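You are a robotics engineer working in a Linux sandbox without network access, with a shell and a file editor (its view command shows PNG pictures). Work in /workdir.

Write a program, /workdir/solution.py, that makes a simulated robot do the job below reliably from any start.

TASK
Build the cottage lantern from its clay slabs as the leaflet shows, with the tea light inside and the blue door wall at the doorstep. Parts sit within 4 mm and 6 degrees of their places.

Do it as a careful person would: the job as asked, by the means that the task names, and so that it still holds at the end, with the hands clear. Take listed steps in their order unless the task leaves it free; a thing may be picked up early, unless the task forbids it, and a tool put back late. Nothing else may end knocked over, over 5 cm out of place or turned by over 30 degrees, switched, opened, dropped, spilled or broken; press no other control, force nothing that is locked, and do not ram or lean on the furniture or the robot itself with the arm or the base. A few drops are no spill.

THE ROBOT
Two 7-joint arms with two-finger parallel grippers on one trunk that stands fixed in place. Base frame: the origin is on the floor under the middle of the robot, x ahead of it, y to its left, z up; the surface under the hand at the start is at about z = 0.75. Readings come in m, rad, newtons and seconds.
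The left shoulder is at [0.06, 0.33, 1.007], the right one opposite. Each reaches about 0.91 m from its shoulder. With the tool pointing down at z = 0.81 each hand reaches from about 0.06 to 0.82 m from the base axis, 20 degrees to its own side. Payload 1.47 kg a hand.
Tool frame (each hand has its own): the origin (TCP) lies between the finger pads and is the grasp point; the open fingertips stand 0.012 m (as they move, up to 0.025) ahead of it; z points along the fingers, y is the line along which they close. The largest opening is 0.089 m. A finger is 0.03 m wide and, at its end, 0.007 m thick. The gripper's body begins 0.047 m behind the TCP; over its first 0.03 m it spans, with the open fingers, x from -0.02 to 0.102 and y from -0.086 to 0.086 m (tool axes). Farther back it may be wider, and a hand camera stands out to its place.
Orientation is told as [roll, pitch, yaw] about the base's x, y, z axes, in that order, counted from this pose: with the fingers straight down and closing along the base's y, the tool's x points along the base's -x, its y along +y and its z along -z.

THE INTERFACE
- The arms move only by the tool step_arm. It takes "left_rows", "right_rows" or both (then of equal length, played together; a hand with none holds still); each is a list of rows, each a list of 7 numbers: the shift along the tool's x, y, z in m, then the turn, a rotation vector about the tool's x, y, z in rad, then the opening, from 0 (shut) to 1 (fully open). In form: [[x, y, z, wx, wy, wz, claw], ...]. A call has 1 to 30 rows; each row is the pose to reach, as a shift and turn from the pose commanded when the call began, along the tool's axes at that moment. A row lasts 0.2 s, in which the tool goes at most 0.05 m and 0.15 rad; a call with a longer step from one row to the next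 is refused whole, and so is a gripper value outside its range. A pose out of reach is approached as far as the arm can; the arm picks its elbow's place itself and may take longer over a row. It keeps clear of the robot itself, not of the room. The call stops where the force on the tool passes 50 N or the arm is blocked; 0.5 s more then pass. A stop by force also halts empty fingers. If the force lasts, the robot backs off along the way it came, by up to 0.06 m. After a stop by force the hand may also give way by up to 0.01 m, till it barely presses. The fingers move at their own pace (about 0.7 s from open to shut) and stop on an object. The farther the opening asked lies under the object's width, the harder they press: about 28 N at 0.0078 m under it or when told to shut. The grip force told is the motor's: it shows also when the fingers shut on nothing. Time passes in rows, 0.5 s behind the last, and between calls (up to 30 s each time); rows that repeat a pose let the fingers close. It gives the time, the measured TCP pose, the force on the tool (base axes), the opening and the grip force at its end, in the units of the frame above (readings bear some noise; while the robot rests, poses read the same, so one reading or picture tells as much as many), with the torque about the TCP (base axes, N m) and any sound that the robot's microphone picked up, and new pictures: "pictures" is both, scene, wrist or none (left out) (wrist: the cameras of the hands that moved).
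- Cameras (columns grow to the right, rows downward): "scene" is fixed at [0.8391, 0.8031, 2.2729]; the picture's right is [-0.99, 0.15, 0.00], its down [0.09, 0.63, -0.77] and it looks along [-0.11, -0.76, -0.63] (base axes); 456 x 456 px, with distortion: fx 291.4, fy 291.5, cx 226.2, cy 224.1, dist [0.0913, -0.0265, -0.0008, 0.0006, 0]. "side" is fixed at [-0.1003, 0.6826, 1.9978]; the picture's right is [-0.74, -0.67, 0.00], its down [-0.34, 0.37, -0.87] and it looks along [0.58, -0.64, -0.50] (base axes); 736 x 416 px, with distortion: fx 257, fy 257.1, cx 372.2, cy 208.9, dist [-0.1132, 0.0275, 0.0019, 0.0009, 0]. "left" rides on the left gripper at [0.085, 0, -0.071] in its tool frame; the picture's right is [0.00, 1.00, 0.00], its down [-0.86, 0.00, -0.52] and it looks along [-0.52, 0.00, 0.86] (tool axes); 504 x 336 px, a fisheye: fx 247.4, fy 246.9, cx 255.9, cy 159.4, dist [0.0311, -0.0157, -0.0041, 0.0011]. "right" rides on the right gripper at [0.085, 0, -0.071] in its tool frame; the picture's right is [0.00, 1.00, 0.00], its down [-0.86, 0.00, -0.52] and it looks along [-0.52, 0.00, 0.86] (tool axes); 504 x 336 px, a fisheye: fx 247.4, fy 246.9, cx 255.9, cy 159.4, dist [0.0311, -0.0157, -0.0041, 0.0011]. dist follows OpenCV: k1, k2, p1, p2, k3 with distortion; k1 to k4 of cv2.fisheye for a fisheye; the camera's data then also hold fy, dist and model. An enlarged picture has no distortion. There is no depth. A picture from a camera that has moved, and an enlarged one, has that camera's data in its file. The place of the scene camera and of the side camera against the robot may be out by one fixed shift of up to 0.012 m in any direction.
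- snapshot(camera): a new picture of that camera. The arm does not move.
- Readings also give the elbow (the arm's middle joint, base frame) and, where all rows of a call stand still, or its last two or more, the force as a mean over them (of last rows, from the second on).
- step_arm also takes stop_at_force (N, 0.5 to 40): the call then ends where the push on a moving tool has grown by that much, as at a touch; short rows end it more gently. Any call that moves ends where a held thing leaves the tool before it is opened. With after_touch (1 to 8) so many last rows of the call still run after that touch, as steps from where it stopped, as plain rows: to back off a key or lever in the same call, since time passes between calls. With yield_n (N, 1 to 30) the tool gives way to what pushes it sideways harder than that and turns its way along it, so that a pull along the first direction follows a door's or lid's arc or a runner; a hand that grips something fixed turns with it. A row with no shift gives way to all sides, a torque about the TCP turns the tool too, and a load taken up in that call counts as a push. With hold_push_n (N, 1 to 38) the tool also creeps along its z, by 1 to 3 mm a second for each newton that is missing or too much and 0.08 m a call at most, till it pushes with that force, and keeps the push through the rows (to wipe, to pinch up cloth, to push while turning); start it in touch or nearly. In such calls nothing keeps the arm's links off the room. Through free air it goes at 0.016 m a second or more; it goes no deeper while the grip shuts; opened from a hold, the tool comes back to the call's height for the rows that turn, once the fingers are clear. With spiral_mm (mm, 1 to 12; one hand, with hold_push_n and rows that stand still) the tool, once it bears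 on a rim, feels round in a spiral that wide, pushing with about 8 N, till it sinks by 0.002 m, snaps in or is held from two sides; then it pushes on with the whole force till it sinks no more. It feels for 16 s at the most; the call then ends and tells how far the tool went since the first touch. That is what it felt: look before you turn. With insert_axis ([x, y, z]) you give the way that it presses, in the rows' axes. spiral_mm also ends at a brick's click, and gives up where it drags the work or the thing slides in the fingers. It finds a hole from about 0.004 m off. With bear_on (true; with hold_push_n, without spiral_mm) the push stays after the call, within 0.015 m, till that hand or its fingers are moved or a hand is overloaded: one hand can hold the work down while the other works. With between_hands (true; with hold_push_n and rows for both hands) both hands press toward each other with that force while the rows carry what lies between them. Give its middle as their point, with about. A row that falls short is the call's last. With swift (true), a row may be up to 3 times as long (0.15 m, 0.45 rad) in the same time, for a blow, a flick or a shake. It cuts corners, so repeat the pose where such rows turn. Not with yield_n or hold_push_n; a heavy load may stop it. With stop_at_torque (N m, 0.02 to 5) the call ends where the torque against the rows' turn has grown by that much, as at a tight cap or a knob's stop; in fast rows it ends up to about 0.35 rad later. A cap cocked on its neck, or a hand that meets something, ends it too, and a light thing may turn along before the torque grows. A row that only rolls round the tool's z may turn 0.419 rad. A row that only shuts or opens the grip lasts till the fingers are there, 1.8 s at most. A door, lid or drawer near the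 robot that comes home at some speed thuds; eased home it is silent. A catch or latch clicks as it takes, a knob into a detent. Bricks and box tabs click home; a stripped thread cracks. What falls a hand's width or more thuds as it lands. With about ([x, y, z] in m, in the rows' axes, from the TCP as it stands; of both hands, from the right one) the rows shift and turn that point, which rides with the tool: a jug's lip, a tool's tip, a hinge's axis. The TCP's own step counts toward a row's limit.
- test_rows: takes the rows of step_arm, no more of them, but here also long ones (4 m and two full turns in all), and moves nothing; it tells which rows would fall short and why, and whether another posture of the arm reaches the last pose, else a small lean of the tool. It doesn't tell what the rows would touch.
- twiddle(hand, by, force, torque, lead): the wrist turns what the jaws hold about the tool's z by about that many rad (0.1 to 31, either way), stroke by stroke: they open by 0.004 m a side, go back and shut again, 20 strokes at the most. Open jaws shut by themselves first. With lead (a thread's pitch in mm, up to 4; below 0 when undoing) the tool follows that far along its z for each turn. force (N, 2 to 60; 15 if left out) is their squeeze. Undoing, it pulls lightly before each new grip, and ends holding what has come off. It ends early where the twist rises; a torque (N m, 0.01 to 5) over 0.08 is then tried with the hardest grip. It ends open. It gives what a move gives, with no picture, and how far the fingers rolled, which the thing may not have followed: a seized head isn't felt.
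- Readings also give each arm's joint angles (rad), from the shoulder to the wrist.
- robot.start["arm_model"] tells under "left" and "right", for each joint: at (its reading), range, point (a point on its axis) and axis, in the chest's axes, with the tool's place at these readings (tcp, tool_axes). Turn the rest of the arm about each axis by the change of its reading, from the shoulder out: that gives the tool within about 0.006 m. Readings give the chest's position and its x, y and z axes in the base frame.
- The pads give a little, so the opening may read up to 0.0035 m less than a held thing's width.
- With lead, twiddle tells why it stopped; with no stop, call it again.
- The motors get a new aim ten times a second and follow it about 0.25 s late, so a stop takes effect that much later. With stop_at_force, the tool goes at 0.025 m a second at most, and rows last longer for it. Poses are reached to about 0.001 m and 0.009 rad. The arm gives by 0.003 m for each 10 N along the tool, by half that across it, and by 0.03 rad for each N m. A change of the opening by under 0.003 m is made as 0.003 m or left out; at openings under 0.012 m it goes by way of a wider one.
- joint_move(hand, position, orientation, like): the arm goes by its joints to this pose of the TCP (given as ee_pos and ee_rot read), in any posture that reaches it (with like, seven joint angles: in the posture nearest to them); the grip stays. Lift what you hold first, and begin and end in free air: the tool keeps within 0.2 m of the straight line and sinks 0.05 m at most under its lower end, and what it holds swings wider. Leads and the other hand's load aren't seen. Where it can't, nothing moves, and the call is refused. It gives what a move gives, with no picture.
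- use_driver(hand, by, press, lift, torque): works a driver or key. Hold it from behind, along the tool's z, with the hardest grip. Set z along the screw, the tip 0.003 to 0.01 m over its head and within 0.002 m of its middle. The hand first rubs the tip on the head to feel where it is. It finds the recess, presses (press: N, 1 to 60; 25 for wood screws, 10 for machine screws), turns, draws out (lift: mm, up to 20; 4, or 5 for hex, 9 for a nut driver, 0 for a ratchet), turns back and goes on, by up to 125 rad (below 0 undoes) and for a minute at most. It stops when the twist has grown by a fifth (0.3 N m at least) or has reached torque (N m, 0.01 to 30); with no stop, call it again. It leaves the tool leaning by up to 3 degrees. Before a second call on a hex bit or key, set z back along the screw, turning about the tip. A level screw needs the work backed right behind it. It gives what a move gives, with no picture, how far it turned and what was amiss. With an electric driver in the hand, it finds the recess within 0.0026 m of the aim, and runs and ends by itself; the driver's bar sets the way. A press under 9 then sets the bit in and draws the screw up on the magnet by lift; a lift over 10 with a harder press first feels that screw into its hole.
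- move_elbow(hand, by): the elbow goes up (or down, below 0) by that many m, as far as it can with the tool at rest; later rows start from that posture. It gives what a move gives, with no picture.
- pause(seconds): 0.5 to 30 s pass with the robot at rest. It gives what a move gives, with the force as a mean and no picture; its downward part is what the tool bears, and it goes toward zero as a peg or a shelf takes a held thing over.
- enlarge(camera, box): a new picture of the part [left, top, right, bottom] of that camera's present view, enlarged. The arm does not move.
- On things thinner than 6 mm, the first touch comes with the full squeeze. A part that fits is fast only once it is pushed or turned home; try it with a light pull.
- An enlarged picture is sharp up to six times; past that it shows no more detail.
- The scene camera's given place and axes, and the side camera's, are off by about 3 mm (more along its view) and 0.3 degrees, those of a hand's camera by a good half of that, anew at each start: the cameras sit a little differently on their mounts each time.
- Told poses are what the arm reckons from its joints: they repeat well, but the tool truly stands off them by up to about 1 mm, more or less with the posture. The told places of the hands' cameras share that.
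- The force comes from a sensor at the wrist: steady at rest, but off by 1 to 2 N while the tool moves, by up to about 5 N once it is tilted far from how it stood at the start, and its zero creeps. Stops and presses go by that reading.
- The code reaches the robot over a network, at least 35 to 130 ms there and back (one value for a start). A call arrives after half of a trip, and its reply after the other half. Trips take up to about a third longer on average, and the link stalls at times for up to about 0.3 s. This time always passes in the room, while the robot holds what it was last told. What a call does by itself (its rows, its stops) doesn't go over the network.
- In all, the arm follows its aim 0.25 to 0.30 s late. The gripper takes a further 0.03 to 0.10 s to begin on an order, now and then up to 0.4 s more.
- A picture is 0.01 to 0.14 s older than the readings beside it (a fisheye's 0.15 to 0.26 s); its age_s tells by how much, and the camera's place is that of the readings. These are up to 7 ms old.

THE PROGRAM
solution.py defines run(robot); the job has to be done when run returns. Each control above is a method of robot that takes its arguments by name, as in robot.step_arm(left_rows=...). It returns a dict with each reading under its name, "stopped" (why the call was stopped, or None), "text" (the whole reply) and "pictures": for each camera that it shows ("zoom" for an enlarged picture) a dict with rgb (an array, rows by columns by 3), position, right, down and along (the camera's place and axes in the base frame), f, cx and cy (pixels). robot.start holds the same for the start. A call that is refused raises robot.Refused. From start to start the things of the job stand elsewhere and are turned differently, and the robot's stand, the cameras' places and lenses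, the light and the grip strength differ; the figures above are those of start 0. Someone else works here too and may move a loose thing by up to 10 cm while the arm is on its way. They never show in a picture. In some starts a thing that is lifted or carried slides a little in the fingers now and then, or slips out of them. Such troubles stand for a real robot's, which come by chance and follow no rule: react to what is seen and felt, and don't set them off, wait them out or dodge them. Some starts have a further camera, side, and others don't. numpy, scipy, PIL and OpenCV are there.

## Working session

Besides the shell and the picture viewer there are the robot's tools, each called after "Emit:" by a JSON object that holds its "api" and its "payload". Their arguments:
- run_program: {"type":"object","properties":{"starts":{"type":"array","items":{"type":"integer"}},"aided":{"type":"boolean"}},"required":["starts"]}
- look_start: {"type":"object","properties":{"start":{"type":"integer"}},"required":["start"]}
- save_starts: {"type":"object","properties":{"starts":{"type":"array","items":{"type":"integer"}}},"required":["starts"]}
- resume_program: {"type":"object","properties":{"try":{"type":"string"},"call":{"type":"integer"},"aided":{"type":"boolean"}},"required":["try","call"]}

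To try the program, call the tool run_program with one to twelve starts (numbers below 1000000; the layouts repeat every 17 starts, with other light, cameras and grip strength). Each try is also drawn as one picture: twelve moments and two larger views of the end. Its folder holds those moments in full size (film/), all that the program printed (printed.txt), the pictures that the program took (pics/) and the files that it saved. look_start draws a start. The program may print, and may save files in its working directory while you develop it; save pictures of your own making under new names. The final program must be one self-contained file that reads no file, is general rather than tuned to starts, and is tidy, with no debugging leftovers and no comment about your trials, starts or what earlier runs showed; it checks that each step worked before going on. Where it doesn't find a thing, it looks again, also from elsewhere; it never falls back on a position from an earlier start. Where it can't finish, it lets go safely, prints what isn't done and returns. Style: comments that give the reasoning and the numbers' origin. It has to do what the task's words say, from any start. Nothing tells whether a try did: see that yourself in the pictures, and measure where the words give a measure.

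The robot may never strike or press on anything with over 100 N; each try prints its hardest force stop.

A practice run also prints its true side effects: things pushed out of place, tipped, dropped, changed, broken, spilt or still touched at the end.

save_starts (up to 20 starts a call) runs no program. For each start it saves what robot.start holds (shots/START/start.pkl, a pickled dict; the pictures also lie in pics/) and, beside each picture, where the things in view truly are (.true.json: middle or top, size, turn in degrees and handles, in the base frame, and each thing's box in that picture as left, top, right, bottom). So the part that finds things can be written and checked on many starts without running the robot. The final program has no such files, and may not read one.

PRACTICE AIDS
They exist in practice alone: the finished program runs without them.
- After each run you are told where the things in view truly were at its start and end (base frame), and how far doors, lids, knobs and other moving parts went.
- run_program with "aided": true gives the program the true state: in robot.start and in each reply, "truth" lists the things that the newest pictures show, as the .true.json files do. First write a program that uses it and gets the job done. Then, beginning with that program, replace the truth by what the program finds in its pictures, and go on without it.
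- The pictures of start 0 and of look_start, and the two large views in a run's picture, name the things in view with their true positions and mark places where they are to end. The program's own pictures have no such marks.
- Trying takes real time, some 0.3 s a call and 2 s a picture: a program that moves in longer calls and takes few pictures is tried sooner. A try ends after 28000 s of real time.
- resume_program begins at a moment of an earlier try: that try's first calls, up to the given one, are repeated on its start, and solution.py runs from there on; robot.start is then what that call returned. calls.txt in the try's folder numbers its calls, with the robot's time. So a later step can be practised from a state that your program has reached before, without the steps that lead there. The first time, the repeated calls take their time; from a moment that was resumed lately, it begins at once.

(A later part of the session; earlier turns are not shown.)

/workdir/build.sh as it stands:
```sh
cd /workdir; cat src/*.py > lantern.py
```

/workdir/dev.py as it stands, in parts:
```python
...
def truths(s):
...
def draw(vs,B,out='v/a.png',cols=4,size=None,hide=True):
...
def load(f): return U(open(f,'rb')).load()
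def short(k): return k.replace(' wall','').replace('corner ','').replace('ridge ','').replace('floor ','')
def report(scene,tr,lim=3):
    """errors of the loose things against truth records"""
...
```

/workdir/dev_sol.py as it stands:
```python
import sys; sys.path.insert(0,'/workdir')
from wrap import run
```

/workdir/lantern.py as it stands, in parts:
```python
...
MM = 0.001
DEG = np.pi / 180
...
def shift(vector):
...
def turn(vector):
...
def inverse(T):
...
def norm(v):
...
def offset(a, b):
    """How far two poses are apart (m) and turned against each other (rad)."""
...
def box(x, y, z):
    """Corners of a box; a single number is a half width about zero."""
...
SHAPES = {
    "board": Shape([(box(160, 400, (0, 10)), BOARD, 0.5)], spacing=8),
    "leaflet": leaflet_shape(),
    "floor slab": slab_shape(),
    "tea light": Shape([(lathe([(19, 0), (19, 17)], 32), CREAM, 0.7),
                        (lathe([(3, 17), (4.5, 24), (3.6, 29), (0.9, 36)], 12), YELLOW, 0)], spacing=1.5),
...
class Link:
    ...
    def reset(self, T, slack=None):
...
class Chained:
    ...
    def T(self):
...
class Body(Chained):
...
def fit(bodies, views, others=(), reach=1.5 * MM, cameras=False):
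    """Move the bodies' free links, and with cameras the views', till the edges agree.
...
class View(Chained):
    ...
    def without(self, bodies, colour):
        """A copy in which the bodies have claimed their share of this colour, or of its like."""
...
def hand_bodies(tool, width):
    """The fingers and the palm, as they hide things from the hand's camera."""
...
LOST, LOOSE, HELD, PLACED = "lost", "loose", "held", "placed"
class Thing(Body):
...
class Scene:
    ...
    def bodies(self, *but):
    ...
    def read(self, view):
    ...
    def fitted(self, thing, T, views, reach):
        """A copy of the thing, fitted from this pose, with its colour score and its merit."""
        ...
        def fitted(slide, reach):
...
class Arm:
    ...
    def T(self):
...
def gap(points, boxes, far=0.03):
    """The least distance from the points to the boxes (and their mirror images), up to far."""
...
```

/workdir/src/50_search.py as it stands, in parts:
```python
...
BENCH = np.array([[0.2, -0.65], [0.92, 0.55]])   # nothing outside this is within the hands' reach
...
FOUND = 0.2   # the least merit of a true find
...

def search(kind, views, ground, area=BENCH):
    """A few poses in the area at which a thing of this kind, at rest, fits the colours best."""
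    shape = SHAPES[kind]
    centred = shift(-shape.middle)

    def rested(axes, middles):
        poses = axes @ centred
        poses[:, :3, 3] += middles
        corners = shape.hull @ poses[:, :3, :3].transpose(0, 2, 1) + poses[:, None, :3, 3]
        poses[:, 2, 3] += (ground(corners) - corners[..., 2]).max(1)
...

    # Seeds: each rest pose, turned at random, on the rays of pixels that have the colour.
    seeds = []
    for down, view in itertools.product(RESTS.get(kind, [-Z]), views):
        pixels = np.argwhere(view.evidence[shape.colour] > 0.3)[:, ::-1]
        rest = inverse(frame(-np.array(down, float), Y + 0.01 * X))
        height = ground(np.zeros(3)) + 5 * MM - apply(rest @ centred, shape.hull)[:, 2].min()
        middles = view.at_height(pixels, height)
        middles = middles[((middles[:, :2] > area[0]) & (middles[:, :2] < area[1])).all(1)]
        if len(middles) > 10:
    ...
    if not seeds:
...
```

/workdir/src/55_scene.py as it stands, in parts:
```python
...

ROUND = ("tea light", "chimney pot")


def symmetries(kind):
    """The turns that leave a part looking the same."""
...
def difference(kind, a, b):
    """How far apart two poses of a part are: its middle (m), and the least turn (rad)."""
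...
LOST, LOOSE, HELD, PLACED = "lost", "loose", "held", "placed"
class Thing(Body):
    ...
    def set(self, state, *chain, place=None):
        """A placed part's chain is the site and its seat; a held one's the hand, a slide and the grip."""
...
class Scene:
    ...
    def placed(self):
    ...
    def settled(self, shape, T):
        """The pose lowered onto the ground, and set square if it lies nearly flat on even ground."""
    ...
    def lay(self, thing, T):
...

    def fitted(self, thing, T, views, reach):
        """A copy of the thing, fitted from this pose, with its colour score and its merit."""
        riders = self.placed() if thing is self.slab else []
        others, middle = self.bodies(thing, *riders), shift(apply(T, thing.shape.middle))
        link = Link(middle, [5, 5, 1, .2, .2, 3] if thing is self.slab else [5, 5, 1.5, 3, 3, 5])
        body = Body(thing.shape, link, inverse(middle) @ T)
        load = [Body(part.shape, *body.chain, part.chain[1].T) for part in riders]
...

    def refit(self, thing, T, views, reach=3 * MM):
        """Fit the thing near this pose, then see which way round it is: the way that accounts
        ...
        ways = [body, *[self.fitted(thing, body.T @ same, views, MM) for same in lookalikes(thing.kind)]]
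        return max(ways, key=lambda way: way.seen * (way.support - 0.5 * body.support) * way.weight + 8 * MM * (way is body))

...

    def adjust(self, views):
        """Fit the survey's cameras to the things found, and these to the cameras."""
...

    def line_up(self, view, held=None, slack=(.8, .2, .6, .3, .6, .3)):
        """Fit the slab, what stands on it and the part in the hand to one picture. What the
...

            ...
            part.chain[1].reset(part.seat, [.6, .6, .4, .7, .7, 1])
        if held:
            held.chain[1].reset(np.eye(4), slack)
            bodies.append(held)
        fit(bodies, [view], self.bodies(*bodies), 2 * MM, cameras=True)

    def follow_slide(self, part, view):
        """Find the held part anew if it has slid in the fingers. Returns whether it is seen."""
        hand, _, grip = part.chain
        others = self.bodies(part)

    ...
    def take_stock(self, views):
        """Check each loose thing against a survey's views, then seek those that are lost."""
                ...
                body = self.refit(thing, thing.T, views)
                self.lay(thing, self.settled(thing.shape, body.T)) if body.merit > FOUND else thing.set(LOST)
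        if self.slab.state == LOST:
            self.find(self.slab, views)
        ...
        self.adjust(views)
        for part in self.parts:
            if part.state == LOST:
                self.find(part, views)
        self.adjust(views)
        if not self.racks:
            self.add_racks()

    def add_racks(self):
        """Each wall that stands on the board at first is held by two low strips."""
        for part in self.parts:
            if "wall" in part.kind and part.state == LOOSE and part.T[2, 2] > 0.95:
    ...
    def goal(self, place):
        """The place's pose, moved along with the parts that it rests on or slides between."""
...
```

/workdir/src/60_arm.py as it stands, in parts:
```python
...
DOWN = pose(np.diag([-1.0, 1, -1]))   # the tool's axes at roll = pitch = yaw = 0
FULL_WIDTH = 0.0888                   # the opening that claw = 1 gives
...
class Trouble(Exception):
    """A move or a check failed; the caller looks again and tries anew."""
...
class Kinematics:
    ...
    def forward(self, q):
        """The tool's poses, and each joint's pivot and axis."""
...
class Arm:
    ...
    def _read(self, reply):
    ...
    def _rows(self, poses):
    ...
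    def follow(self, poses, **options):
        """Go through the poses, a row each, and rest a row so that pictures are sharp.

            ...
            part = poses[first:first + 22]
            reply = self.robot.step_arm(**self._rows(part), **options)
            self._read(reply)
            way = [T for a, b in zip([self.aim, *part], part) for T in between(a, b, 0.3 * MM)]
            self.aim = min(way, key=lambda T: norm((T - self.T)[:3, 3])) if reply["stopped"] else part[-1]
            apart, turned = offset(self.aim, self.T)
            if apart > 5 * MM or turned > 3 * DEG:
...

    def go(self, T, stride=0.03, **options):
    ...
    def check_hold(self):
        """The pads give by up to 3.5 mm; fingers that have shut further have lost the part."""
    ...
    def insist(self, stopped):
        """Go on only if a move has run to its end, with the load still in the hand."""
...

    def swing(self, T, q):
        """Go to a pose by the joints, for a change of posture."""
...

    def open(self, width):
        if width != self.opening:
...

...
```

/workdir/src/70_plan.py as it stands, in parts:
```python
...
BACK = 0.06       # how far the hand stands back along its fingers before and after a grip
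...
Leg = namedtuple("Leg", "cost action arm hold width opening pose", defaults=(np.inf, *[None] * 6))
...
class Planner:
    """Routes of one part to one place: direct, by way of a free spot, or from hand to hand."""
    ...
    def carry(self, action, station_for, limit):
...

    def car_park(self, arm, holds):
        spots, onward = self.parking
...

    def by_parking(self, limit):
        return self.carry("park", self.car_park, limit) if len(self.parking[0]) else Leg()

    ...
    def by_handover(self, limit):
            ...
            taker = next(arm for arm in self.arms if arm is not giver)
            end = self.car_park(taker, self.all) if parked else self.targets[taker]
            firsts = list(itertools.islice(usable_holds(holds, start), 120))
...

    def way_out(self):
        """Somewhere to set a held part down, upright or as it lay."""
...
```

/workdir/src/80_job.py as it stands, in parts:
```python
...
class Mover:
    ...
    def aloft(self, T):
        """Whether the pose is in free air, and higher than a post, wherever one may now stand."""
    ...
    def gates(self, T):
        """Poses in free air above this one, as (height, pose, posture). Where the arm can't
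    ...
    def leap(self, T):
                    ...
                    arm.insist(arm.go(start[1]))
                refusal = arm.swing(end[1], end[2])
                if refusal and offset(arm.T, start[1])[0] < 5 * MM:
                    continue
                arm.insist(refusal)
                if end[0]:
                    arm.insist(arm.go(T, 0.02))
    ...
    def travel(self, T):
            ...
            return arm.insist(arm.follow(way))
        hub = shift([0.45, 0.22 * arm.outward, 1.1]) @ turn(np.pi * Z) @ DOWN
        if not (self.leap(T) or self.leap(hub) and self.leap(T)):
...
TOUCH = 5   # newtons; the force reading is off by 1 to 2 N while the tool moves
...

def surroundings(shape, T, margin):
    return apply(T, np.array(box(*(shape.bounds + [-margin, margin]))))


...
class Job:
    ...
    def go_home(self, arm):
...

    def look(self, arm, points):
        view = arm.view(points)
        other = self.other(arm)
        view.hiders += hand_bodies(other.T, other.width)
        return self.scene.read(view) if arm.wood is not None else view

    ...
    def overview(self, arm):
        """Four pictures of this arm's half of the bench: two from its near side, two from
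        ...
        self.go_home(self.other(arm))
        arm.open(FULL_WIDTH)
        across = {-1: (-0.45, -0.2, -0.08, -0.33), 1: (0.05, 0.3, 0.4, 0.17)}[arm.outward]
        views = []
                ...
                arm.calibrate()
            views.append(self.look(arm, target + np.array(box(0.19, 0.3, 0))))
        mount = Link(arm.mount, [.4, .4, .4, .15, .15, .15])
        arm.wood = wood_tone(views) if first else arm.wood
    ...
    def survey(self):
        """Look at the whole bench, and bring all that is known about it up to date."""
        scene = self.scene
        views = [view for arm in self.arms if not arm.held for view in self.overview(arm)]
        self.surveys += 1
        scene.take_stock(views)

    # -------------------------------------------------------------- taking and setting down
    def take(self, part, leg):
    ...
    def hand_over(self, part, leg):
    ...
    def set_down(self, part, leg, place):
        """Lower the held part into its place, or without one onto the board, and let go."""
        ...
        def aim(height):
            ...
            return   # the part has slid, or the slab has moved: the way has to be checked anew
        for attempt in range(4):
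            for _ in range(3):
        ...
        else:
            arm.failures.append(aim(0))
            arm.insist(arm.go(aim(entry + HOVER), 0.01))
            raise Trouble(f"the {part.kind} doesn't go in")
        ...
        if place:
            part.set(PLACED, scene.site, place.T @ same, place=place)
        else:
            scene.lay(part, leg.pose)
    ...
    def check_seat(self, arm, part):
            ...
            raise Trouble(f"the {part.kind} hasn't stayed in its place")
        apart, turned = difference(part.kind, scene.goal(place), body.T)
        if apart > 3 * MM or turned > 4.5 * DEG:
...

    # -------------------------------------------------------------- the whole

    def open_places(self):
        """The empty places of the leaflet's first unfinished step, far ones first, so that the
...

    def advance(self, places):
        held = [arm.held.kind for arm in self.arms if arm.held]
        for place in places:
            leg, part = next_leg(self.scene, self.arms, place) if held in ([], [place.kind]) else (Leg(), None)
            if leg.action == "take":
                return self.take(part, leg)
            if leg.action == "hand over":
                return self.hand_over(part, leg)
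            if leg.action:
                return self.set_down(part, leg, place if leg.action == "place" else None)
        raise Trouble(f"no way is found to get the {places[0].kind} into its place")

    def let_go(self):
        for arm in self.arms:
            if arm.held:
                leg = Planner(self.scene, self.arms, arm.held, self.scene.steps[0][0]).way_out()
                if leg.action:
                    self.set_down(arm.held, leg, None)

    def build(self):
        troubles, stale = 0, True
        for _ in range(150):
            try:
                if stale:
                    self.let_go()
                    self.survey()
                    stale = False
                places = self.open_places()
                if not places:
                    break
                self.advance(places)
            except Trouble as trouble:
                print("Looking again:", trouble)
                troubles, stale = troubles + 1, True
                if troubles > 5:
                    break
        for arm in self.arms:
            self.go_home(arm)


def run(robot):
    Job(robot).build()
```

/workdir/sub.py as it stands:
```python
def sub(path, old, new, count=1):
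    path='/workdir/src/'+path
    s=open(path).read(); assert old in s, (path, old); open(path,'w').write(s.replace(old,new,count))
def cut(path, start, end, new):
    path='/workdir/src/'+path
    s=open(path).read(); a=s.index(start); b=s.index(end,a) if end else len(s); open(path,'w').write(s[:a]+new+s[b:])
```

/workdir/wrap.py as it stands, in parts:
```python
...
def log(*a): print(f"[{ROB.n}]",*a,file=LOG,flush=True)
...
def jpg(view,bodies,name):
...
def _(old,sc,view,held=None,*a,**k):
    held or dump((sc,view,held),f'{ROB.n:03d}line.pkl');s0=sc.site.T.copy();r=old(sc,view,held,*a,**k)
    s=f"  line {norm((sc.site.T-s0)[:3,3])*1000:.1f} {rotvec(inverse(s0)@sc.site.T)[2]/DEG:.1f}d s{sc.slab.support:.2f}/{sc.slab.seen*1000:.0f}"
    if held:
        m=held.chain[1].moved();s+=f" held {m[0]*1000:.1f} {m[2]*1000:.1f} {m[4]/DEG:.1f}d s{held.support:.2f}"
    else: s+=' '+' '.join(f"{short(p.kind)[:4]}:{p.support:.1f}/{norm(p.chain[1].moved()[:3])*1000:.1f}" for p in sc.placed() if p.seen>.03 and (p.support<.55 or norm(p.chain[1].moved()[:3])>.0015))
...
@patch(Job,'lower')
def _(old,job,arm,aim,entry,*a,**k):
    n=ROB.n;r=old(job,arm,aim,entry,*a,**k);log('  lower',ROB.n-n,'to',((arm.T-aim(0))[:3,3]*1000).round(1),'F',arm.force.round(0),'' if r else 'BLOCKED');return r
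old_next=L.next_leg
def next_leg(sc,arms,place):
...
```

View /workdir/runs/017_start0/film.png

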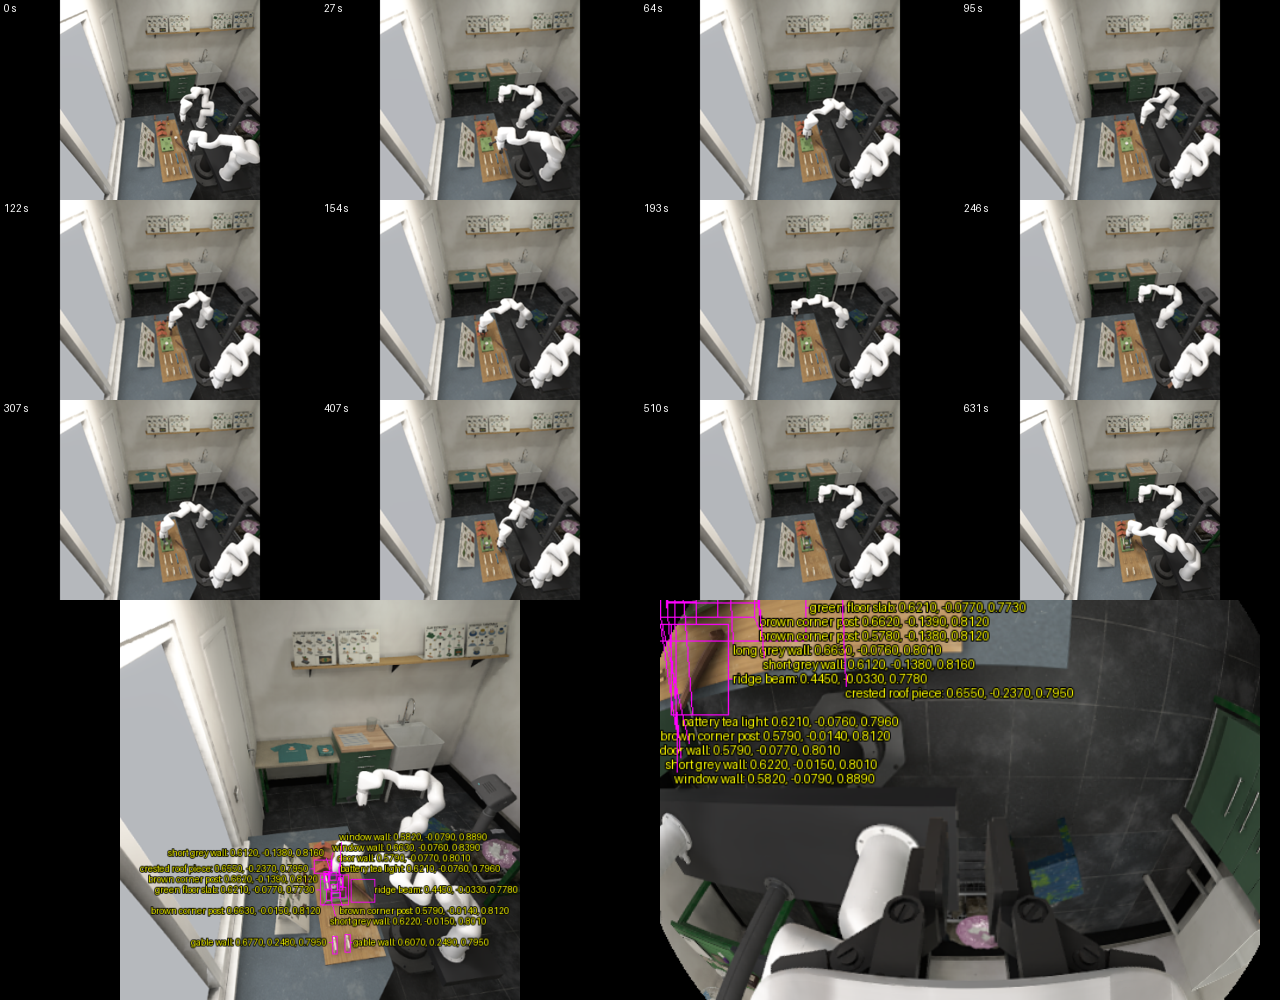

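```bash
cd /workdir && python3 - <<'E'
from dev import *
print(truths(0)[0]);print(truths(0)[3])
sc,vs=load('runs/013_start3/020stock.pkl')
sc=load('runs/013_start3/020scene.pkl')
for v in vs: sc.read(v)
for p in sc.parts:
    if 'roof' in p.kind:
        for k in ('chimney roof','crested roof'):
            t=Thing(k);st=p.state;p.state=LOST
            b=sc.fitted(t,p.T,vs,3*MM);p.state=st
            print(p.kind,(p.T[:3,3]*1000).round(),k,f"s{b.support:.2f} c{b.colour:.2f} v{b.views:.1f} seen{b.seen:.2f} m{b.merit:.2f}",b.T[2,2].round(3))
draw(vs[:4],sc.bodies(),cols=2)
E
```

```text
{'name': 'green floor slab', 'centre': [0.62, -0.076, 0.773], 'size': [0.184, 0.148, 0.026], 'yaw': -90.0, 'tilt': 0, 'foot_top_z': [0.76, 0.786], 'box': [74, 158, 182, 231]}
{'name': 'brown corner post', 'centre': [0.397, -0.199, 0.796], 'size': [0.024, 0.024, 0.092], 'yaw': 54.0, 'tilt': 0, 'foot_top_z': [0.75, 0.842], 'box': [8, 72, 56, 113]}
chimney roof [ 718. -262.  759.] chimney roof s0.41 c0.78 v5.2 seen3.92 m0.31 1.0
chimney roof [ 718. -262.  759.] crested roof s0.49 c0.93 v5.2 seen3.64 m0.41 1.0
crested roof [ 800. -396.  755.] chimney roof s0.43 c0.75 v2.3 seen1.47 m0.28 0.997
crested roof [ 800. -396.  755.] crested roof s0.60 c0.92 v2.3 seen1.31 m0.43 0.998
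crested roof [ 673. -512.  755.] chimney roof s0.57 c0.87 v2.9 seen1.89 m0.41 0.997
crested roof [ 673. -512.  755.] crested roof s0.50 c0.76 v3.0 seen1.74 m0.34 0.999
```

View /workdir/v/a.png

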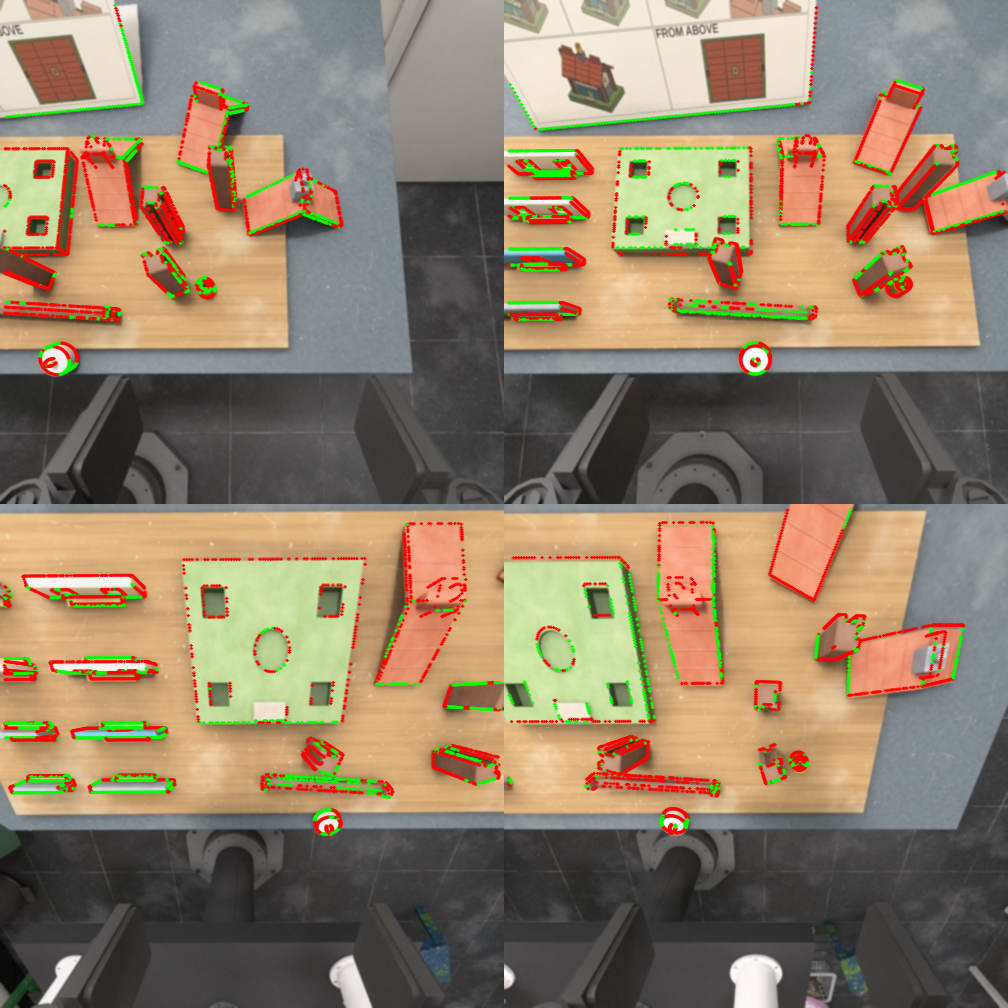

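```bash
cd /workdir && ls runs/013_start0/*stock.pkl runs/013_start0/*noleg.pkl; grep -n 'stock\|SAY' runs/013_start0/log.txt | cut -c1-200; python3 - <<'E'
from dev import *
sc=load('runs/013_start0/318noleg.pkl')
for p in sc.parts: print(p.kind,p.state,(p.T[:3,3]*1000).round(),p.T[2,2].round(3))
E
```

```text
runs/013_start0/020stock.pkl
runs/013_start0/147stock.pkl
runs/013_start0/318noleg.pkl
runs/013_start0/338stock.pkl
1:[20] stock med 1.8 chimney roof@[ 636 -413  801]t0 crested roof@[ 656 -326  795]t0 chimney pot@[ 537 -385  772]t0
55:[137] SAY Looking again: the left arm stopped: it found no way there; nothing moved
56:[147] stock med 1.0 beam:err4/7d chimney roof@[ 637 -413  801]t0 crested roof@[ 656 -326  795]t0 post:err1/151d gable:LOST gable:LOST chimney pot@[ 538 -385  772]t0
136:[318] SAY Looking again: no way is found to get the gable wall into its place
137:[338] stock med 1.5 chimney roof@[ 637 -413  801]t0 crested roof@[ 656 -325  795]t0 chimney pot@[ 538 -385  772]t0
ridge beam loose [448. -31. 757.] 0.992
chimney roof loose [ 637. -413.  760.] 1.0
crested roof loose [ 656. -236.  760.] 1.0
crested roof loose [ 656. -326.  760.] 1.0
door wall placed [580. -76. 782.] 1.0
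long grey wall placed [662. -76. 782.] 1.0
window wall placed [665. -76. 820.] 1.0
window wall placed [581. -76. 820.] 1.0
corner post placed [ 664. -138.  812.] 1.0
corner post placed [665. -14. 812.] 1.0
corner post placed [ 580. -138.  812.] -1.0
corner post placed [581. -14. 812.] 1.0
gable wall lost [609. 250. 760.] 1.0
gable wall lost [680. 249. 760.] 1.0
short grey wall placed [622. -15. 782.] 1.0
short grey wall placed [ 621. -139.  782.] 1.0
tea light placed [622. -75. 779.] 1.0
chimney pot loose [ 538. -385.  760.] 1.0
```

```bash
cd /workdir && python3 - <<'E'
from sub import *
# --- arm
cut('60_arm.py','    def swing(self, T, q):','    def open(self','''    def swing(self, T, q, halvings=3):
        """Go to a pose by the joints, for a change of posture. The robot may refuse a long
        swing with a load; then the same way is gone in halves, and at last by rows."""
        R = (T @ DOWN)[:3, :3]
        yaw = np.arctan2(R[1, 0], R[0, 0])
        R = turn(-yaw * Z)[:3, :3] @ R
        angles = np.array([np.arctan2(-R[1, 2], R[1, 1]), np.arctan2(-R[2, 0], R[0, 0]), yaw])
        try:
            reply = self.robot.joint_move(hand=self.side, position=T[:3, 3].tolist(),
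                                          orientation=angles.tolist(), like=q.tolist())
        except self.robot.Refused:
            if not halvings:
                return self.go(T)
            middle = (self.q + q) / 2
            halfway = self.joints.forward(middle[None])[0][0]
            return self.swing(halfway, middle, halvings - 1) or self.swing(T, q, halvings - 1)
        self._read(reply)
        self.aim = self.T if reply["stopped"] else T
        return reply["stopped"]

''')
sub('60_arm.py','''            reply = self.robot.step_arm(**self._rows(part), **options)
''','''            try:
                reply = self.robot.step_arm(**self._rows(part), **options)
            except self.robot.Refused as refusal:
                return str(refusal)
''')
# --- mover
sub('80_job.py','''                refusal = arm.swing(end[1], end[2])
                if refusal and offset(arm.T, start[1])[0] < 5 * MM:
                    continue
                arm.insist(refusal)
''','''                arm.insist(arm.swing(end[1], end[2]))
''')
sub('80_job.py','''        hub = shift(''','''        if not self.aloft(arm.T) and not self.gates(arm.T):   # hemmed in: feel the way out
            arm.go(shift(BACK * Z) @ arm.aim if arm.held else arm.aim @ shift(-BACK * Z), stop_at_force=TOUCH)
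        hub = shift(''')
# --- scene
sub('55_scene.py','''ROUND = ("tea light", "chimney pot")
''','''ROUND = ("tea light", "chimney pot")
RIVALS = {"chimney roof": "crested roof", "crested roof": "chimney roof"}   # alike but for a tenth
''')
sub('55_scene.py','''    def fitted(self, thing, T, views, reach):
        """A copy of the thing, fitted from this pose, with its colour score and its merit."""
''','''    def fitted(self, thing, T, views, reach, kind=None):
        """A copy of the thing (or one of another kind in its stead), fitted from this pose,
        with its colour score and its merit."""
''')
sub('55_scene.py','body = Body(thing.shape, link, inverse(middle) @ T)','body = Body(SHAPES[kind or thing.kind], link, inverse(middle) @ T)')
cut('55_scene.py','        return max(ways, key=lambda way: way.seen','    def adjust','''        body = max(ways, key=lambda way: way.seen * (way.support - 0.5 * body.support) * way.weight + 8 * MM * (way is body))
        if thing.kind in RIVALS and thing.state != PLACED:
            if self.fitted(thing, body.T, views, MM, RIVALS[thing.kind]).merit > 1.05 * body.merit:
                body.merit = body.support = 0
        return body

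    def find(self, thing, views):
        """Seek the thing among the colours that nothing else accounts for. A part that has
        slipped may also have dropped into its place."""
        views = [view.without(self.bodies(thing), thing.shape.colour) for view in views]
        poses = [*search(thing.kind, views, self.ground),
                 *[self.goal(place) for place in self.open_places() if place.kind == thing.kind]]
        finds = sorted((self.fitted(thing, T, views, 3 * MM) for T in poses), key=lambda body: -body.merit)
        for find in itertools.takewhile(lambda body: body.merit > FOUND, finds):
            body = self.refit(thing, find.T, views, MM)
            if body.merit > FOUND:
                return self.lay(thing, self.settled(thing.shape, body.T))

    def open_places(self):
        """The empty places of the leaflet's first unfinished step, far ones first, so that the
        hand needn't reach over what it has just set."""
        for step in self.steps:
            empty = [place for place in step if not place.part]
            if empty:
                return sorted(empty, key=lambda place: -(self.site.T @ place.T)[0, 3])
        return []

    def sits_in(self, place, T):
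        """Whether the pose is within 3 mm and 4.5 degrees of the place: 3/4 of what is asked."""
        apart, turned = difference(place.kind, self.goal(place), T)
        return apart < 3 * MM and turned < 4.5 * DEG

    def put_in(self, part, place):
        """Count the part as placed, turned the way round that it is."""
        seats = place.T @ symmetries(part.kind)
        seat = min(seats, key=lambda seat: offset(self.site.T @ seat, part.T)[1])
        part.set(PLACED, self.site, seat, place=place)

''')
sub('55_scene.py','''                self.lay(thing, self.settled(thing.shape, body.T)) if body.merit > FOUND else thing.set(LOST)
''','''                if body.merit > FOUND:
                    self.lay(thing, self.settled(thing.shape, body.T))
                elif body.views > 0.5:   # one that is hidden is taken to be where it was
                    thing.set(LOST)
''')
sub('55_scene.py','''        if not self.racks:
            self.add_racks()
''','''        if not self.racks:
            self.add_racks()
        for place, part in itertools.product(self.open_places(), self.parts):
            if part.state == LOOSE and part.kind == place.kind and self.sits_in(place, part.T):
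                self.put_in(part, place)
''')
sub('55_scene.py','''        if held:
            held.chain[1].reset(np.eye(4), slack)
            bodies.append(held)
        fit(bodies, [view], self.bodies(*bodies), 2 * MM, cameras=True)
''','''        if held:
            held.chain[1].reset(np.eye(4), [.8, .2, .6, .3, .6, .3])
        moving = bodies + [held] * bool(held)
        fit(moving, [view], self.bodies(*moving), 2 * MM, cameras=True)
        # Chance gives a support of 0.2. A house of which under 50 mm of edge show gets the benefit of the doubt.
        self.house = (sum(body.support * body.seen for body in bodies) + 0.05) / (sum(body.seen for body in bodies) + 0.05)
        if self.house < 0.4:
            raise Trouble("the floor slab isn't where it was")
''')
sub('55_scene.py','def line_up(self, view, held=None, slack=(.8, .2, .6, .3, .6, .3)):','def line_up(self, view, held=None):')
sub('50_search.py','def search(kind, views, ground, area=BENCH):','def search(kind, views, ground):')
sub('50_search.py','"""A few poses in the area at which','"""A few poses at which')
sub('50_search.py','> area[0]) & (middles[:, :2] < area[1])','> BENCH[0]) & (middles[:, :2] < BENCH[1])')
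# --- planner
sub('70_plan.py','def car_park(','def parked(')
sub('70_plan.py','self.carry("park", self.car_park, limit)','self.carry("park", self.parked, limit)')
sub('70_plan.py','self.car_park(taker, self.all)','self.parked(taker, self.all)')
# --- job
sub('80_job.py','''        arm.open(FULL_WIDTH)
        across''','''        if not arm.held:
            arm.open(FULL_WIDTH)
        across''')
sub('80_job.py','''            views.append(self.look(arm, target + np.array(box(0.19, 0.3, 0))))
''','''            load = [Body(arm.held.shape, arm.held.T)] if arm.held else []
            views.append(self.look(arm, target + np.array(box(0.19, 0.3, 0)), load))
''')
sub('80_job.py','''    def look(self, arm, points):
        view = arm.view(points)
        other = self.other(arm)
        view.hiders += hand_bodies(other.T, other.width)
''','''    def look(self, arm, points, hiders=()):
        view = arm.view(points)
        other = self.other(arm)
        view.hiders += [*hand_bodies(other.T, other.width), *hiders]
''')
sub('80_job.py','''        scene = self.scene
        views = [view for arm in self.arms if not arm.held for view in self.overview(arm)]
        self.surveys += 1
        scene.take_stock(views)
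''','''        views = [view for arm in self.arms for view in self.overview(arm)]
        self.surveys += 1
        self.scene.take_stock(views)
''')
cut('80_job.py','        for attempt in range(4):','        else:\n            arm.failures.append(aim(0))','''        for nudge in NUDGES:
            for _ in range(3):
                arm.go(aim(entry + 4 * MM), 5 * MM, stop_at_force=TOUCH)
                line_up()
                if norm((aim(0)[:2, 3] - arm.T[:2, 3])) < 1.5 * MM:
                    break
            if self.lower(arm, aim(0), seat()[:3, :2] @ nudge, entry):
                break
''')
sub('80_job.py','''            part.set(PLACED, scene.site, place.T @ same, place=place)
''','''            scene.put_in(part, place)
''')
cut('80_job.py','        apart, turned = difference(part.kind, scene.goal(place), body.T)','    # -------------------------------------------------------------- the whole','''        if not scene.sits_in(place, body.T):
            scene.lay(part, body.T)

    def lower(self, arm, seated, nudge, entry):
        """Go down toward the tool's pose seated, till the part bears on something. Returns
        whether that is its seat."""
        for _ in range(4):
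            heights = [arm.aim[2, 3] - seated[2, 3]]
            while heights[-1] > -2.5 * MM:
                # Slowly wherever a touch is to be expected: the arm stops 0.3 s late.
                heights.append(heights[-1] - (4 * MM if 8 * MM < heights[-1] < entry - 5 * MM else 1.5 * MM))
            arm.follow([shift(height * Z + nudge) @ seated for height in heights], stop_at_force=TOUCH)
            arm.check_hold()
            height = arm.T[2, 3] - seated[2, 3]
            if height < 3.5 * MM:
                return True
            if height > entry - 3 * MM:
                break
        return False

''')
sub('80_job.py','''

def surroundings''','''# Where a part that catches at its entry is tried next. The joints have about 0.6 mm of play a
# side, so tries that are 1.2 mm apart leave no gap.
NUDGES = 1.2 * MM * np.array([(0, 0), (0, 0), (1, 0), (-1, 0), (0, 1), (0, -1), (1, 1), (-1, -1), (1, -1), (-1, 1)])


def surroundings''')
cut('80_job.py','    def open_places(self):','def run(robot)','''    def advance(self, places):
        """Make the next move toward filling one of these places."""
        held = [arm.held.kind for arm in self.arms if arm.held]
        for place in places:
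            leg, part = next_leg(self.scene, self.arms, place) if held in ([], [place.kind]) else (Leg(), None)
            if leg.action == "take":
                return self.take(part, leg)
            if leg.action == "hand over":
                return self.hand_over(part, leg)
            if leg.action:
                return self.set_down(part, leg, place if leg.action == "place" else None)
        self.let_go()
        raise Trouble(f"no way is found to get the {places[0].kind} into its place")

    def let_go(self):
        """Set down what the hands hold, on a free spot."""
        for arm in self.arms:
            if arm.held:
                leg = Planner(self.scene, self.arms, arm.held, self.scene.steps[0][0]).way_out()
                if leg.action:
                    self.set_down(arm.held, leg, None)

    def build(self):
        """Work through the leaflet. After any trouble the bench is surveyed anew; 30 moves or 8
        troubles without a further part in its place end the work."""
        scene, stale = self.scene, True
        most = moves = troubles = 0
        while scene.open_places() and moves < 30 and troubles < 8:
            moves += 1
            try:
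                if stale:
                    self.survey()
                else:
                    self.advance(scene.open_places())
                stale = False
            except Trouble as trouble:
                print("Looking again:", trouble)
                troubles, stale = troubles + 1, True
            if len(scene.placed()) > most:
                most, moves, troubles = len(scene.placed()), 0, 0

    def leave(self):
        """Empty the hands, take them clear, and tell how far the work has got."""
        for _ in range(3):
            try:
                self.let_go()
                if not any(arm.held for arm in self.arms):
                    for arm in self.arms:
                        self.go_home(arm)
                    break
            except Trouble as trouble:
                print("While leaving:", trouble)
        missing = [place.kind for step in self.scene.steps for place in step if not place.part]
        print("Not done, not in place: " + ", ".join(missing) if missing else "The lantern is built.")


''')
sub('80_job.py','''    Job(robot).build()''','''    job = Job(robot)
    job.build()
    job.leave()''')
s=open('wrap.py').read()
s=s.replace('''def _(old,job,arm,aim,entry,*a,**k):
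    n=ROB.n;r=old(job,arm,aim,entry,*a,**k);log('  lower',ROB.n-n,'to',((arm.T-aim(0))[:3,3]*1000).round(1),'F',arm.force.round(0),'' if r else 'BLOCKED');return r''','''def _(old,job,arm,seated,nudge,entry,*a,**k):
    n=ROB.n;r=old(job,arm,seated,nudge,entry,*a,**k);log('  lower',short(arm.held.kind),ROB.n-n,'nudge',(nudge[:2]*1000).round(1),'to',((arm.T-seated)[:3,3]*1000).round(1),'F',arm.force.round(0),'' if r else 'BLOCKED');return r''')
s=s.replace('''s0=sc.site.T.copy();r=old(sc,view,held,*a,**k)
    s=f"  line {''','''s0=sc.site.T.copy()
    try: r=old(sc,view,held,*a,**k)
    except Trouble: log('  HOUSE',sc.house);jpg(view,[sc.slab,*sc.placed()],'l');raise
    s=f"  line h{sc.house:.2f} {''')
open('wrap.py','w').write(s)
E
sh build.sh && cp dev_sol.py solution.py && python3 - <<'E'
from dev import *
for f in ['runs/013_start3/020stock.pkl','runs/013_start0/020stock.pkl']:
    sc,vs=load(f);t=time.time()
    for v in vs: sc.read(v)
    sc.take_stock(vs);print(report(sc,truths(int(f[14]))),time.time()-t)
E
```

```text
med 1.6 beam:err2/7d chimney roof:LOST crested roof@[ 802 -397  790]t4 chimney pot@[ 557 -392  771]t0 17.01850461959839
med 1.8 chimney roof@[ 636 -413  801]t0 crested roof@[ 656 -326  795]t0 chimney pot@[ 537 -385  772]t0 19.717088222503662
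```

```bash
cd /workdir && python3 - <<'E'
from sub import *
sub('55_scene.py','''        for part in self.parts:
            if part.state == LOST:
''','''        for part in 2 * self.parts:   # in the second round the others have claimed their colours
            if part.state == LOST:
''')
E
sh build.sh && python3 - <<'E'
from dev import *
for f in ['runs/013_start3/020stock.pkl']:
    sc,vs=load(f);t=time.time()
    for v in vs: sc.read(v)
    sc.take_stock(vs);print(report(sc,truths(int(f[14]))),time.time()-t)
E
```

```text
med 1.6 beam:err2/7d chimney roof@[ 673 -515  796]t4 crested roof@[ 802 -397  790]t4 chimney pot@[ 557 -392  771]t0 19.136052131652832
```

Emit:
{"api": "run_program", "payload": {"starts": [1,2,3,6], "aided": true}}

```text
start 1: the program ran to its end; ended at 1106 s after 839 calls; force stops 0; side effects: ct back0 is still touched; picture: runs/018_start1/film.png
truly, at the start (base frame, m): green floor slab middle [0.567, 0.072, 0.773], turned -173.0 degrees; battery tea light middle [0.387, -0.176, 0.778], turned -171.0 degrees; brown corner post middle [0.539, -0.304, 0.806], turned -125.0 degrees; brown corner post middle [0.462, -0.285, 0.806], turned 74.0 degrees; brown corner post middle [0.47, -0.221, 0.806], turned -32.0 degrees; brown corner post middle [0.427, -0.004, 0.806], turned 11.0 degrees; door wall middle [0.5, 0.275, 0.779], turned -90.0 degrees; long grey wall middle [0.43, 0.275, 0.779], turned -90.0 degrees; short grey wall middle [0.43, 0.405, 0.779], turned -90.0 degrees; short grey wall middle [0.5, 0.405, 0.779], turned -90.0 degrees; window wall middle [0.57, 0.275, 0.779], turned -90.0 degrees; window wall middle [0.64, 0.275, 0.779], turned -90.0 degrees; gable wall middle [0.57, 0.405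, 0.795], turned -90.0 degrees; gable wall middle [0.64, 0.405, 0.795], turned -90.0 degrees; ridge beam middle [0.347, 0.253, 0.757], turned 83.0 degrees; crested roof piece middle [0.62, -0.08, 0.795], turned -90.0 degrees
truly, at the end (base frame, m): green floor slab middle [0.567, 0.072, 0.773], turned -173.0 degrees; battery tea light middle [0.568, 0.072, 0.796], turned 141.0 degrees; brown corner post middle [0.501, 0.106, 0.812], turned 97.0 degrees; brown corner post middle [0.511, 0.023, 0.812], turned -173.0 degrees; brown corner post middle [0.624, 0.121, 0.812], turned 7.0 degrees; brown corner post middle [0.633, 0.037, 0.812], turned -83.0 degrees; door wall middle [0.5, 0.275, 0.779], turned -90.0 degrees; long grey wall middle [0.564, 0.172, 1.074], turned 0.0 degrees; short grey wall middle [0.629, 0.08, 0.801], turned -84.0 degrees; short grey wall middle [0.5, 0.405, 0.779], turned -90.0 degrees; window wall middle [0.57, 0.275, 0.779], turned -90.0 degrees; window wall middle [0.64, 0.275, 0.779], turned -90.0 degrees; gable wall middle [0.57, 0.405, 0.795], turned -90.0 degrees; gable wall middle [0.64, 0.405, 0.795], turned -90.0 degrees; ridge beam middle [0.347, 0.253, 0.757], turned 83.0 degrees; crested roof piece middle [0.62, -0.08, 0.795], turned -90.0 degrees
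[123] Looking again: the corner post doesn't go in
[217] Looking again: the corner post doesn't go in
[369] Looking again: the corner post doesn't go in
[462] Looking again: the corner post doesn't go in
[712] Looking again: the long grey wall doesn't go in
[731] Looking again: no way is found to get the long grey wall into its place
[749] Looking again: no way is found to get the long grey wall into its place
[767] Looking again: no way is found to get the long grey wall into its place
[785] Looking again: no way is found to get the long grey wall into its place
[803] Looking again: no way is found to get the long grey wall into its place
[821] Looking again: no way is found to get the long grey wall into its place
[839] Looking again: no way is found to get the long grey wall into its place
[839] Not done, not in place: door wall, long grey wall, short grey wall, window wall, window wall, gable wall, gable wall, ridge beam, crested roof, crested roof, chimney roof, chimney pot
calls 839 sim 1106 real 1007

start 2: the program ran to its end; ended at 791 s after 468 calls; force stops 0; side effects: ct side0 is still touched; picture: runs/018_start2/film.png
truly, at the start (base frame, m): green floor slab middle [0.633, -0.025, 0.773], turned 176.0 degrees; battery tea light middle [0.482, -0.168, 0.778], turned -16.0 degrees; brown corner post middle [0.433, 0.02, 0.806], turned 5.0 degrees; brown corner post middle [0.478, -0.528, 0.762], turned -151.0 degrees; brown corner post middle [0.601, -0.5, 0.796], turned 14.0 degrees; brown corner post middle [0.415, -0.31, 0.796], turned -172.0 degrees; door wall middle [0.55, 0.125, 0.779], turned -90.0 degrees; long grey wall middle [0.48, 0.125, 0.779], turned -90.0 degrees; short grey wall middle [0.48, 0.255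, 0.779], turned -90.0 degrees; short grey wall middle [0.55, 0.255, 0.779], turned -90.0 degrees; window wall middle [0.62, 0.125, 0.779], turned -90.0 degrees; window wall middle [0.69, 0.125, 0.779], turned -90.0 degrees; gable wall middle [0.62, 0.255, 0.795], turned -90.0 degrees; gable wall middle [0.69, 0.255, 0.795], turned -90.0 degrees; ridge beam middle [0.396, -0.163, 0.757], turned -95.0 degrees; crested roof piece middle [0.67, -0.23, 0.795], turned -90.0 degrees
truly, at the end (base frame, m): green floor slab middle [0.633, -0.025, 0.773], turned 176.0 degrees; battery tea light middle [0.633, -0.025, 0.796], turned -62.0 degrees; brown corner post middle [0.698, 0.013, 0.812], turned -4.0 degrees; brown corner post middle [0.568, -0.062, 0.812], turned -94.0 degrees; brown corner post middle [0.692, -0.071, 0.812], turned -94.0 degrees; brown corner post middle [0.574, 0.021, 0.812], turned 86.0 degrees; door wall middle [0.637, 0.017, 0.801], turned 175.0 degrees; long grey wall middle [0.63, -0.067, 0.801], turned -4.0 degrees; short grey wall middle [0.46, 0.012, 1.004], turned -100.0 degrees; short grey wall middle [0.55, 0.255, 0.779], turned -90.0 degrees; window wall middle [0.62, 0.125, 0.779], turned -90.0 degrees; window wall middle [0.69, 0.125, 0.779], turned -90.0 degrees; gable wall middle [0.62, 0.255, 0.795], turned -90.0 degrees; gable wall middle [0.69, 0.255, 0.795], turned -90.0 degrees; ridge beam middle [0.396, -0.163, 0.757], turned -95.0 degrees; crested roof piece middle [0.67, -0.23, 0.795], turned -90.0 degrees
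[306] Looking again: the left arm stopped: out of reach
[330] Looking again: the short grey wall isn't where it was
[353] Looking again: the short grey wall isn't where it was
[376] Looking again: the short grey wall isn't where it was
[399] Looking again: the short grey wall isn't where it was
[422] Looking again: the short grey wall isn't where it was
[445] Looking again: the short grey wall isn't where it was
[468] Looking again: the short grey wall isn't where it was
[468] Not done, not in place: short grey wall, short grey wall, window wall, window wall, gable wall, gable wall, ridge beam, crested roof, crested roof, chimney roof, chimney pot
calls 468 sim 791 real 693

start 3: the program ran to its end; ended at 723 s after 388 calls; force stops 0; side effects: none; picture: runs/018_start3/film.png
truly, at the start (base frame, m): green floor slab middle [0.683, -0.101, 0.773], turned -90.0 degrees; battery tea light middle [0.461, -0.199, 0.773], turned -178.0 degrees; brown corner post middle [0.688, -0.415, 0.806], turned 87.0 degrees; brown corner post middle [0.564, -0.349, 0.806], turned 109.0 degrees; brown corner post middle [0.574, -0.164, 0.806], turned 164.0 degrees; brown corner post middle [0.638, -0.342, 0.806], turned -2.0 degrees; door wall middle [0.597, 0.094, 0.779], turned -90.0 degrees; long grey wall middle [0.527, 0.094, 0.779], turned -90.0 degrees; short grey wall middle [0.527, 0.224, 0.779], turned -90.0 degrees; short grey wall middle [0.597, 0.224, 0.779], turned -90.0 degrees; window wall middle [0.667, 0.094, 0.779], turned -90.0 degrees; window wall middle [0.737, 0.094, 0.779], turned -90.0 degrees; gable wall middle [0.667, 0.224, 0.795], turned -90.0 degrees; gable wall middle [0.737, 0.224, 0.795], turned -90.0 degrees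; ridge beam middle [0.526, -0.183, 0.778], turned 86.0 degrees; crested roof piece middle [0.718, -0.261, 0.795], turned -90.0 degrees
truly, at the end (base frame, m): green floor slab middle [0.683, -0.101, 0.773], turned -90.0 degrees; battery tea light middle [0.684, -0.1, 0.796], turned -175.0 degrees; brown corner post middle [0.641, -0.163, 0.812], turned -180.0 degrees; brown corner post middle [0.641, -0.039, 0.812], turned 90.0 degrees; brown corner post middle [0.725, -0.163, 0.812], turned -90.0 degrees; brown corner post middle [0.725, -0.039, 0.812], turned 0.0 degrees; door wall middle [0.64, -0.101, 0.801], turned 90.0 degrees; long grey wall middle [0.725, -0.101, 0.801], turned -90.0 degrees; short grey wall middle [0.683, -0.163, 0.801], turned 0.0 degrees; short grey wall middle [0.683, -0.04, 0.801], turned -180.0 degrees; window wall middle [0.667, 0.094, 0.779], turned -90.0 degrees; window wall middle [0.737, 0.094, 0.779], turned -90.0 degrees; gable wall middle [0.667, 0.224, 0.795], turned -90.0 degrees; gable wall middle [0.737, 0.224, 0.795], turned -90.0 degrees; ridge beam middle [0.526, -0.183, 0.778], turned 86.0 degrees; crested roof piece middle [0.718, -0.261, 0.795], turned -90.0 degrees
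[138] Looking again: the long grey wall has slipped out of the fingers
[260] Looking again: no way is found to get the long grey wall into its place
[279] Looking again: no way is found to get the long grey wall into its place
[297] Looking again: no way is found to get the long grey wall into its place
[315] Looking again: no way is found to get the long grey wall into its place
[333] Looking again: no way is found to get the long grey wall into its place
[351] Looking again: no way is found to get the long grey wall into its place
[369] Looking again: no way is found to get the long grey wall into its place
[387] Looking again: no way is found to get the long grey wall into its place
[388] Not done, not in place: long grey wall, window wall, window wall, gable wall, gable wall, ridge beam, crested roof, crested roof, chimney roof, chimney pot
calls 388 sim 723 real 526

start 6: the program ran to its end; ended at 1410 s after 982 calls; force stops 0; side effects: none; picture: runs/018_start6/film.png
truly, at the start (base frame, m): green floor slab middle [0.632, -0.03, 0.773], turned -90.0 degrees; battery tea light middle [0.488, -0.17, 0.778], turned 171.0 degrees; brown corner post middle [0.556, -0.256, 0.806], turned 134.0 degrees; brown corner post middle [0.411, -0.113, 0.796], turned 125.0 degrees; brown corner post middle [0.625, -0.505, 0.762], turned -14.0 degrees; brown corner post middle [0.413, -0.284, 0.796], turned 0.0 degrees; door wall middle [0.546, 0.164, 0.779], turned -90.0 degrees; long grey wall middle [0.476, 0.164, 0.779], turned -90.0 degrees; short grey wall middle [0.475, 0.294, 0.779], turned -90.0 degrees; short grey wall middle [0.545, 0.294, 0.779], turned -90.0 degrees; window wall middle [0.616, 0.165, 0.779], turned -90.0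 degrees; window wall middle [0.686, 0.165, 0.779], turned -90.0 degrees; gable wall middle [0.615, 0.295, 0.795], turned -90.0 degrees; gable wall middle [0.685, 0.295, 0.795], turned -90.0 degrees; ridge beam middle [0.527, 0.002, 0.778], turned -94.0 degrees; crested roof piece middle [0.668, -0.216, 0.795], turned -179.0 degrees
truly, at the end (base frame, m): green floor slab middle [0.633, -0.03, 0.773], turned -90.0 degrees; battery tea light middle [0.633, -0.03, 0.796], turned -148.0 degrees; brown corner post middle [0.591, -0.092, 0.812], turned -179.0 degrees; brown corner post middle [0.675, -0.091, 0.812], turned -90.0 degrees; brown corner post middle [0.59, 0.032, 0.812], turned -180.0 degrees; brown corner post middle [0.675, 0.033, 0.812], turned 0.0 degrees; door wall middle [0.59, -0.03, 0.801], turned 90.0 degrees; long grey wall middle [0.675, -0.029, 0.801], turned 90.0 degrees; short grey wall middle [0.634, -0.091, 0.801], turned 0.0 degrees; short grey wall middle [0.633, 0.032, 0.801], turned -180.0 degrees; window wall middle [0.591, -0.029, 0.839], turned 90.0 degrees; window wall middle [0.675, -0.029, 0.839], turned -90.0 degrees; gable wall middle [0.633, 0.033, 0.855], turned -180.0 degrees; gable wall middle [0.634, -0.092, 0.855], turned -180.0 degrees; ridge beam middle [0.634, -0.028, 0.891], turned -90.0 degrees; crested roof piece middle [0.634, -0.083, 0.887], turned -90.0 degrees
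[225] Looking again: the corner post doesn't go in
[311] Looking again: the corner post doesn't go in
[400] Looking again: the corner post doesn't go in
[897] Looking again: the crested roof has slipped out of the fingers
[982] The lantern is built.
calls 982 sim 1410 real 1092
```

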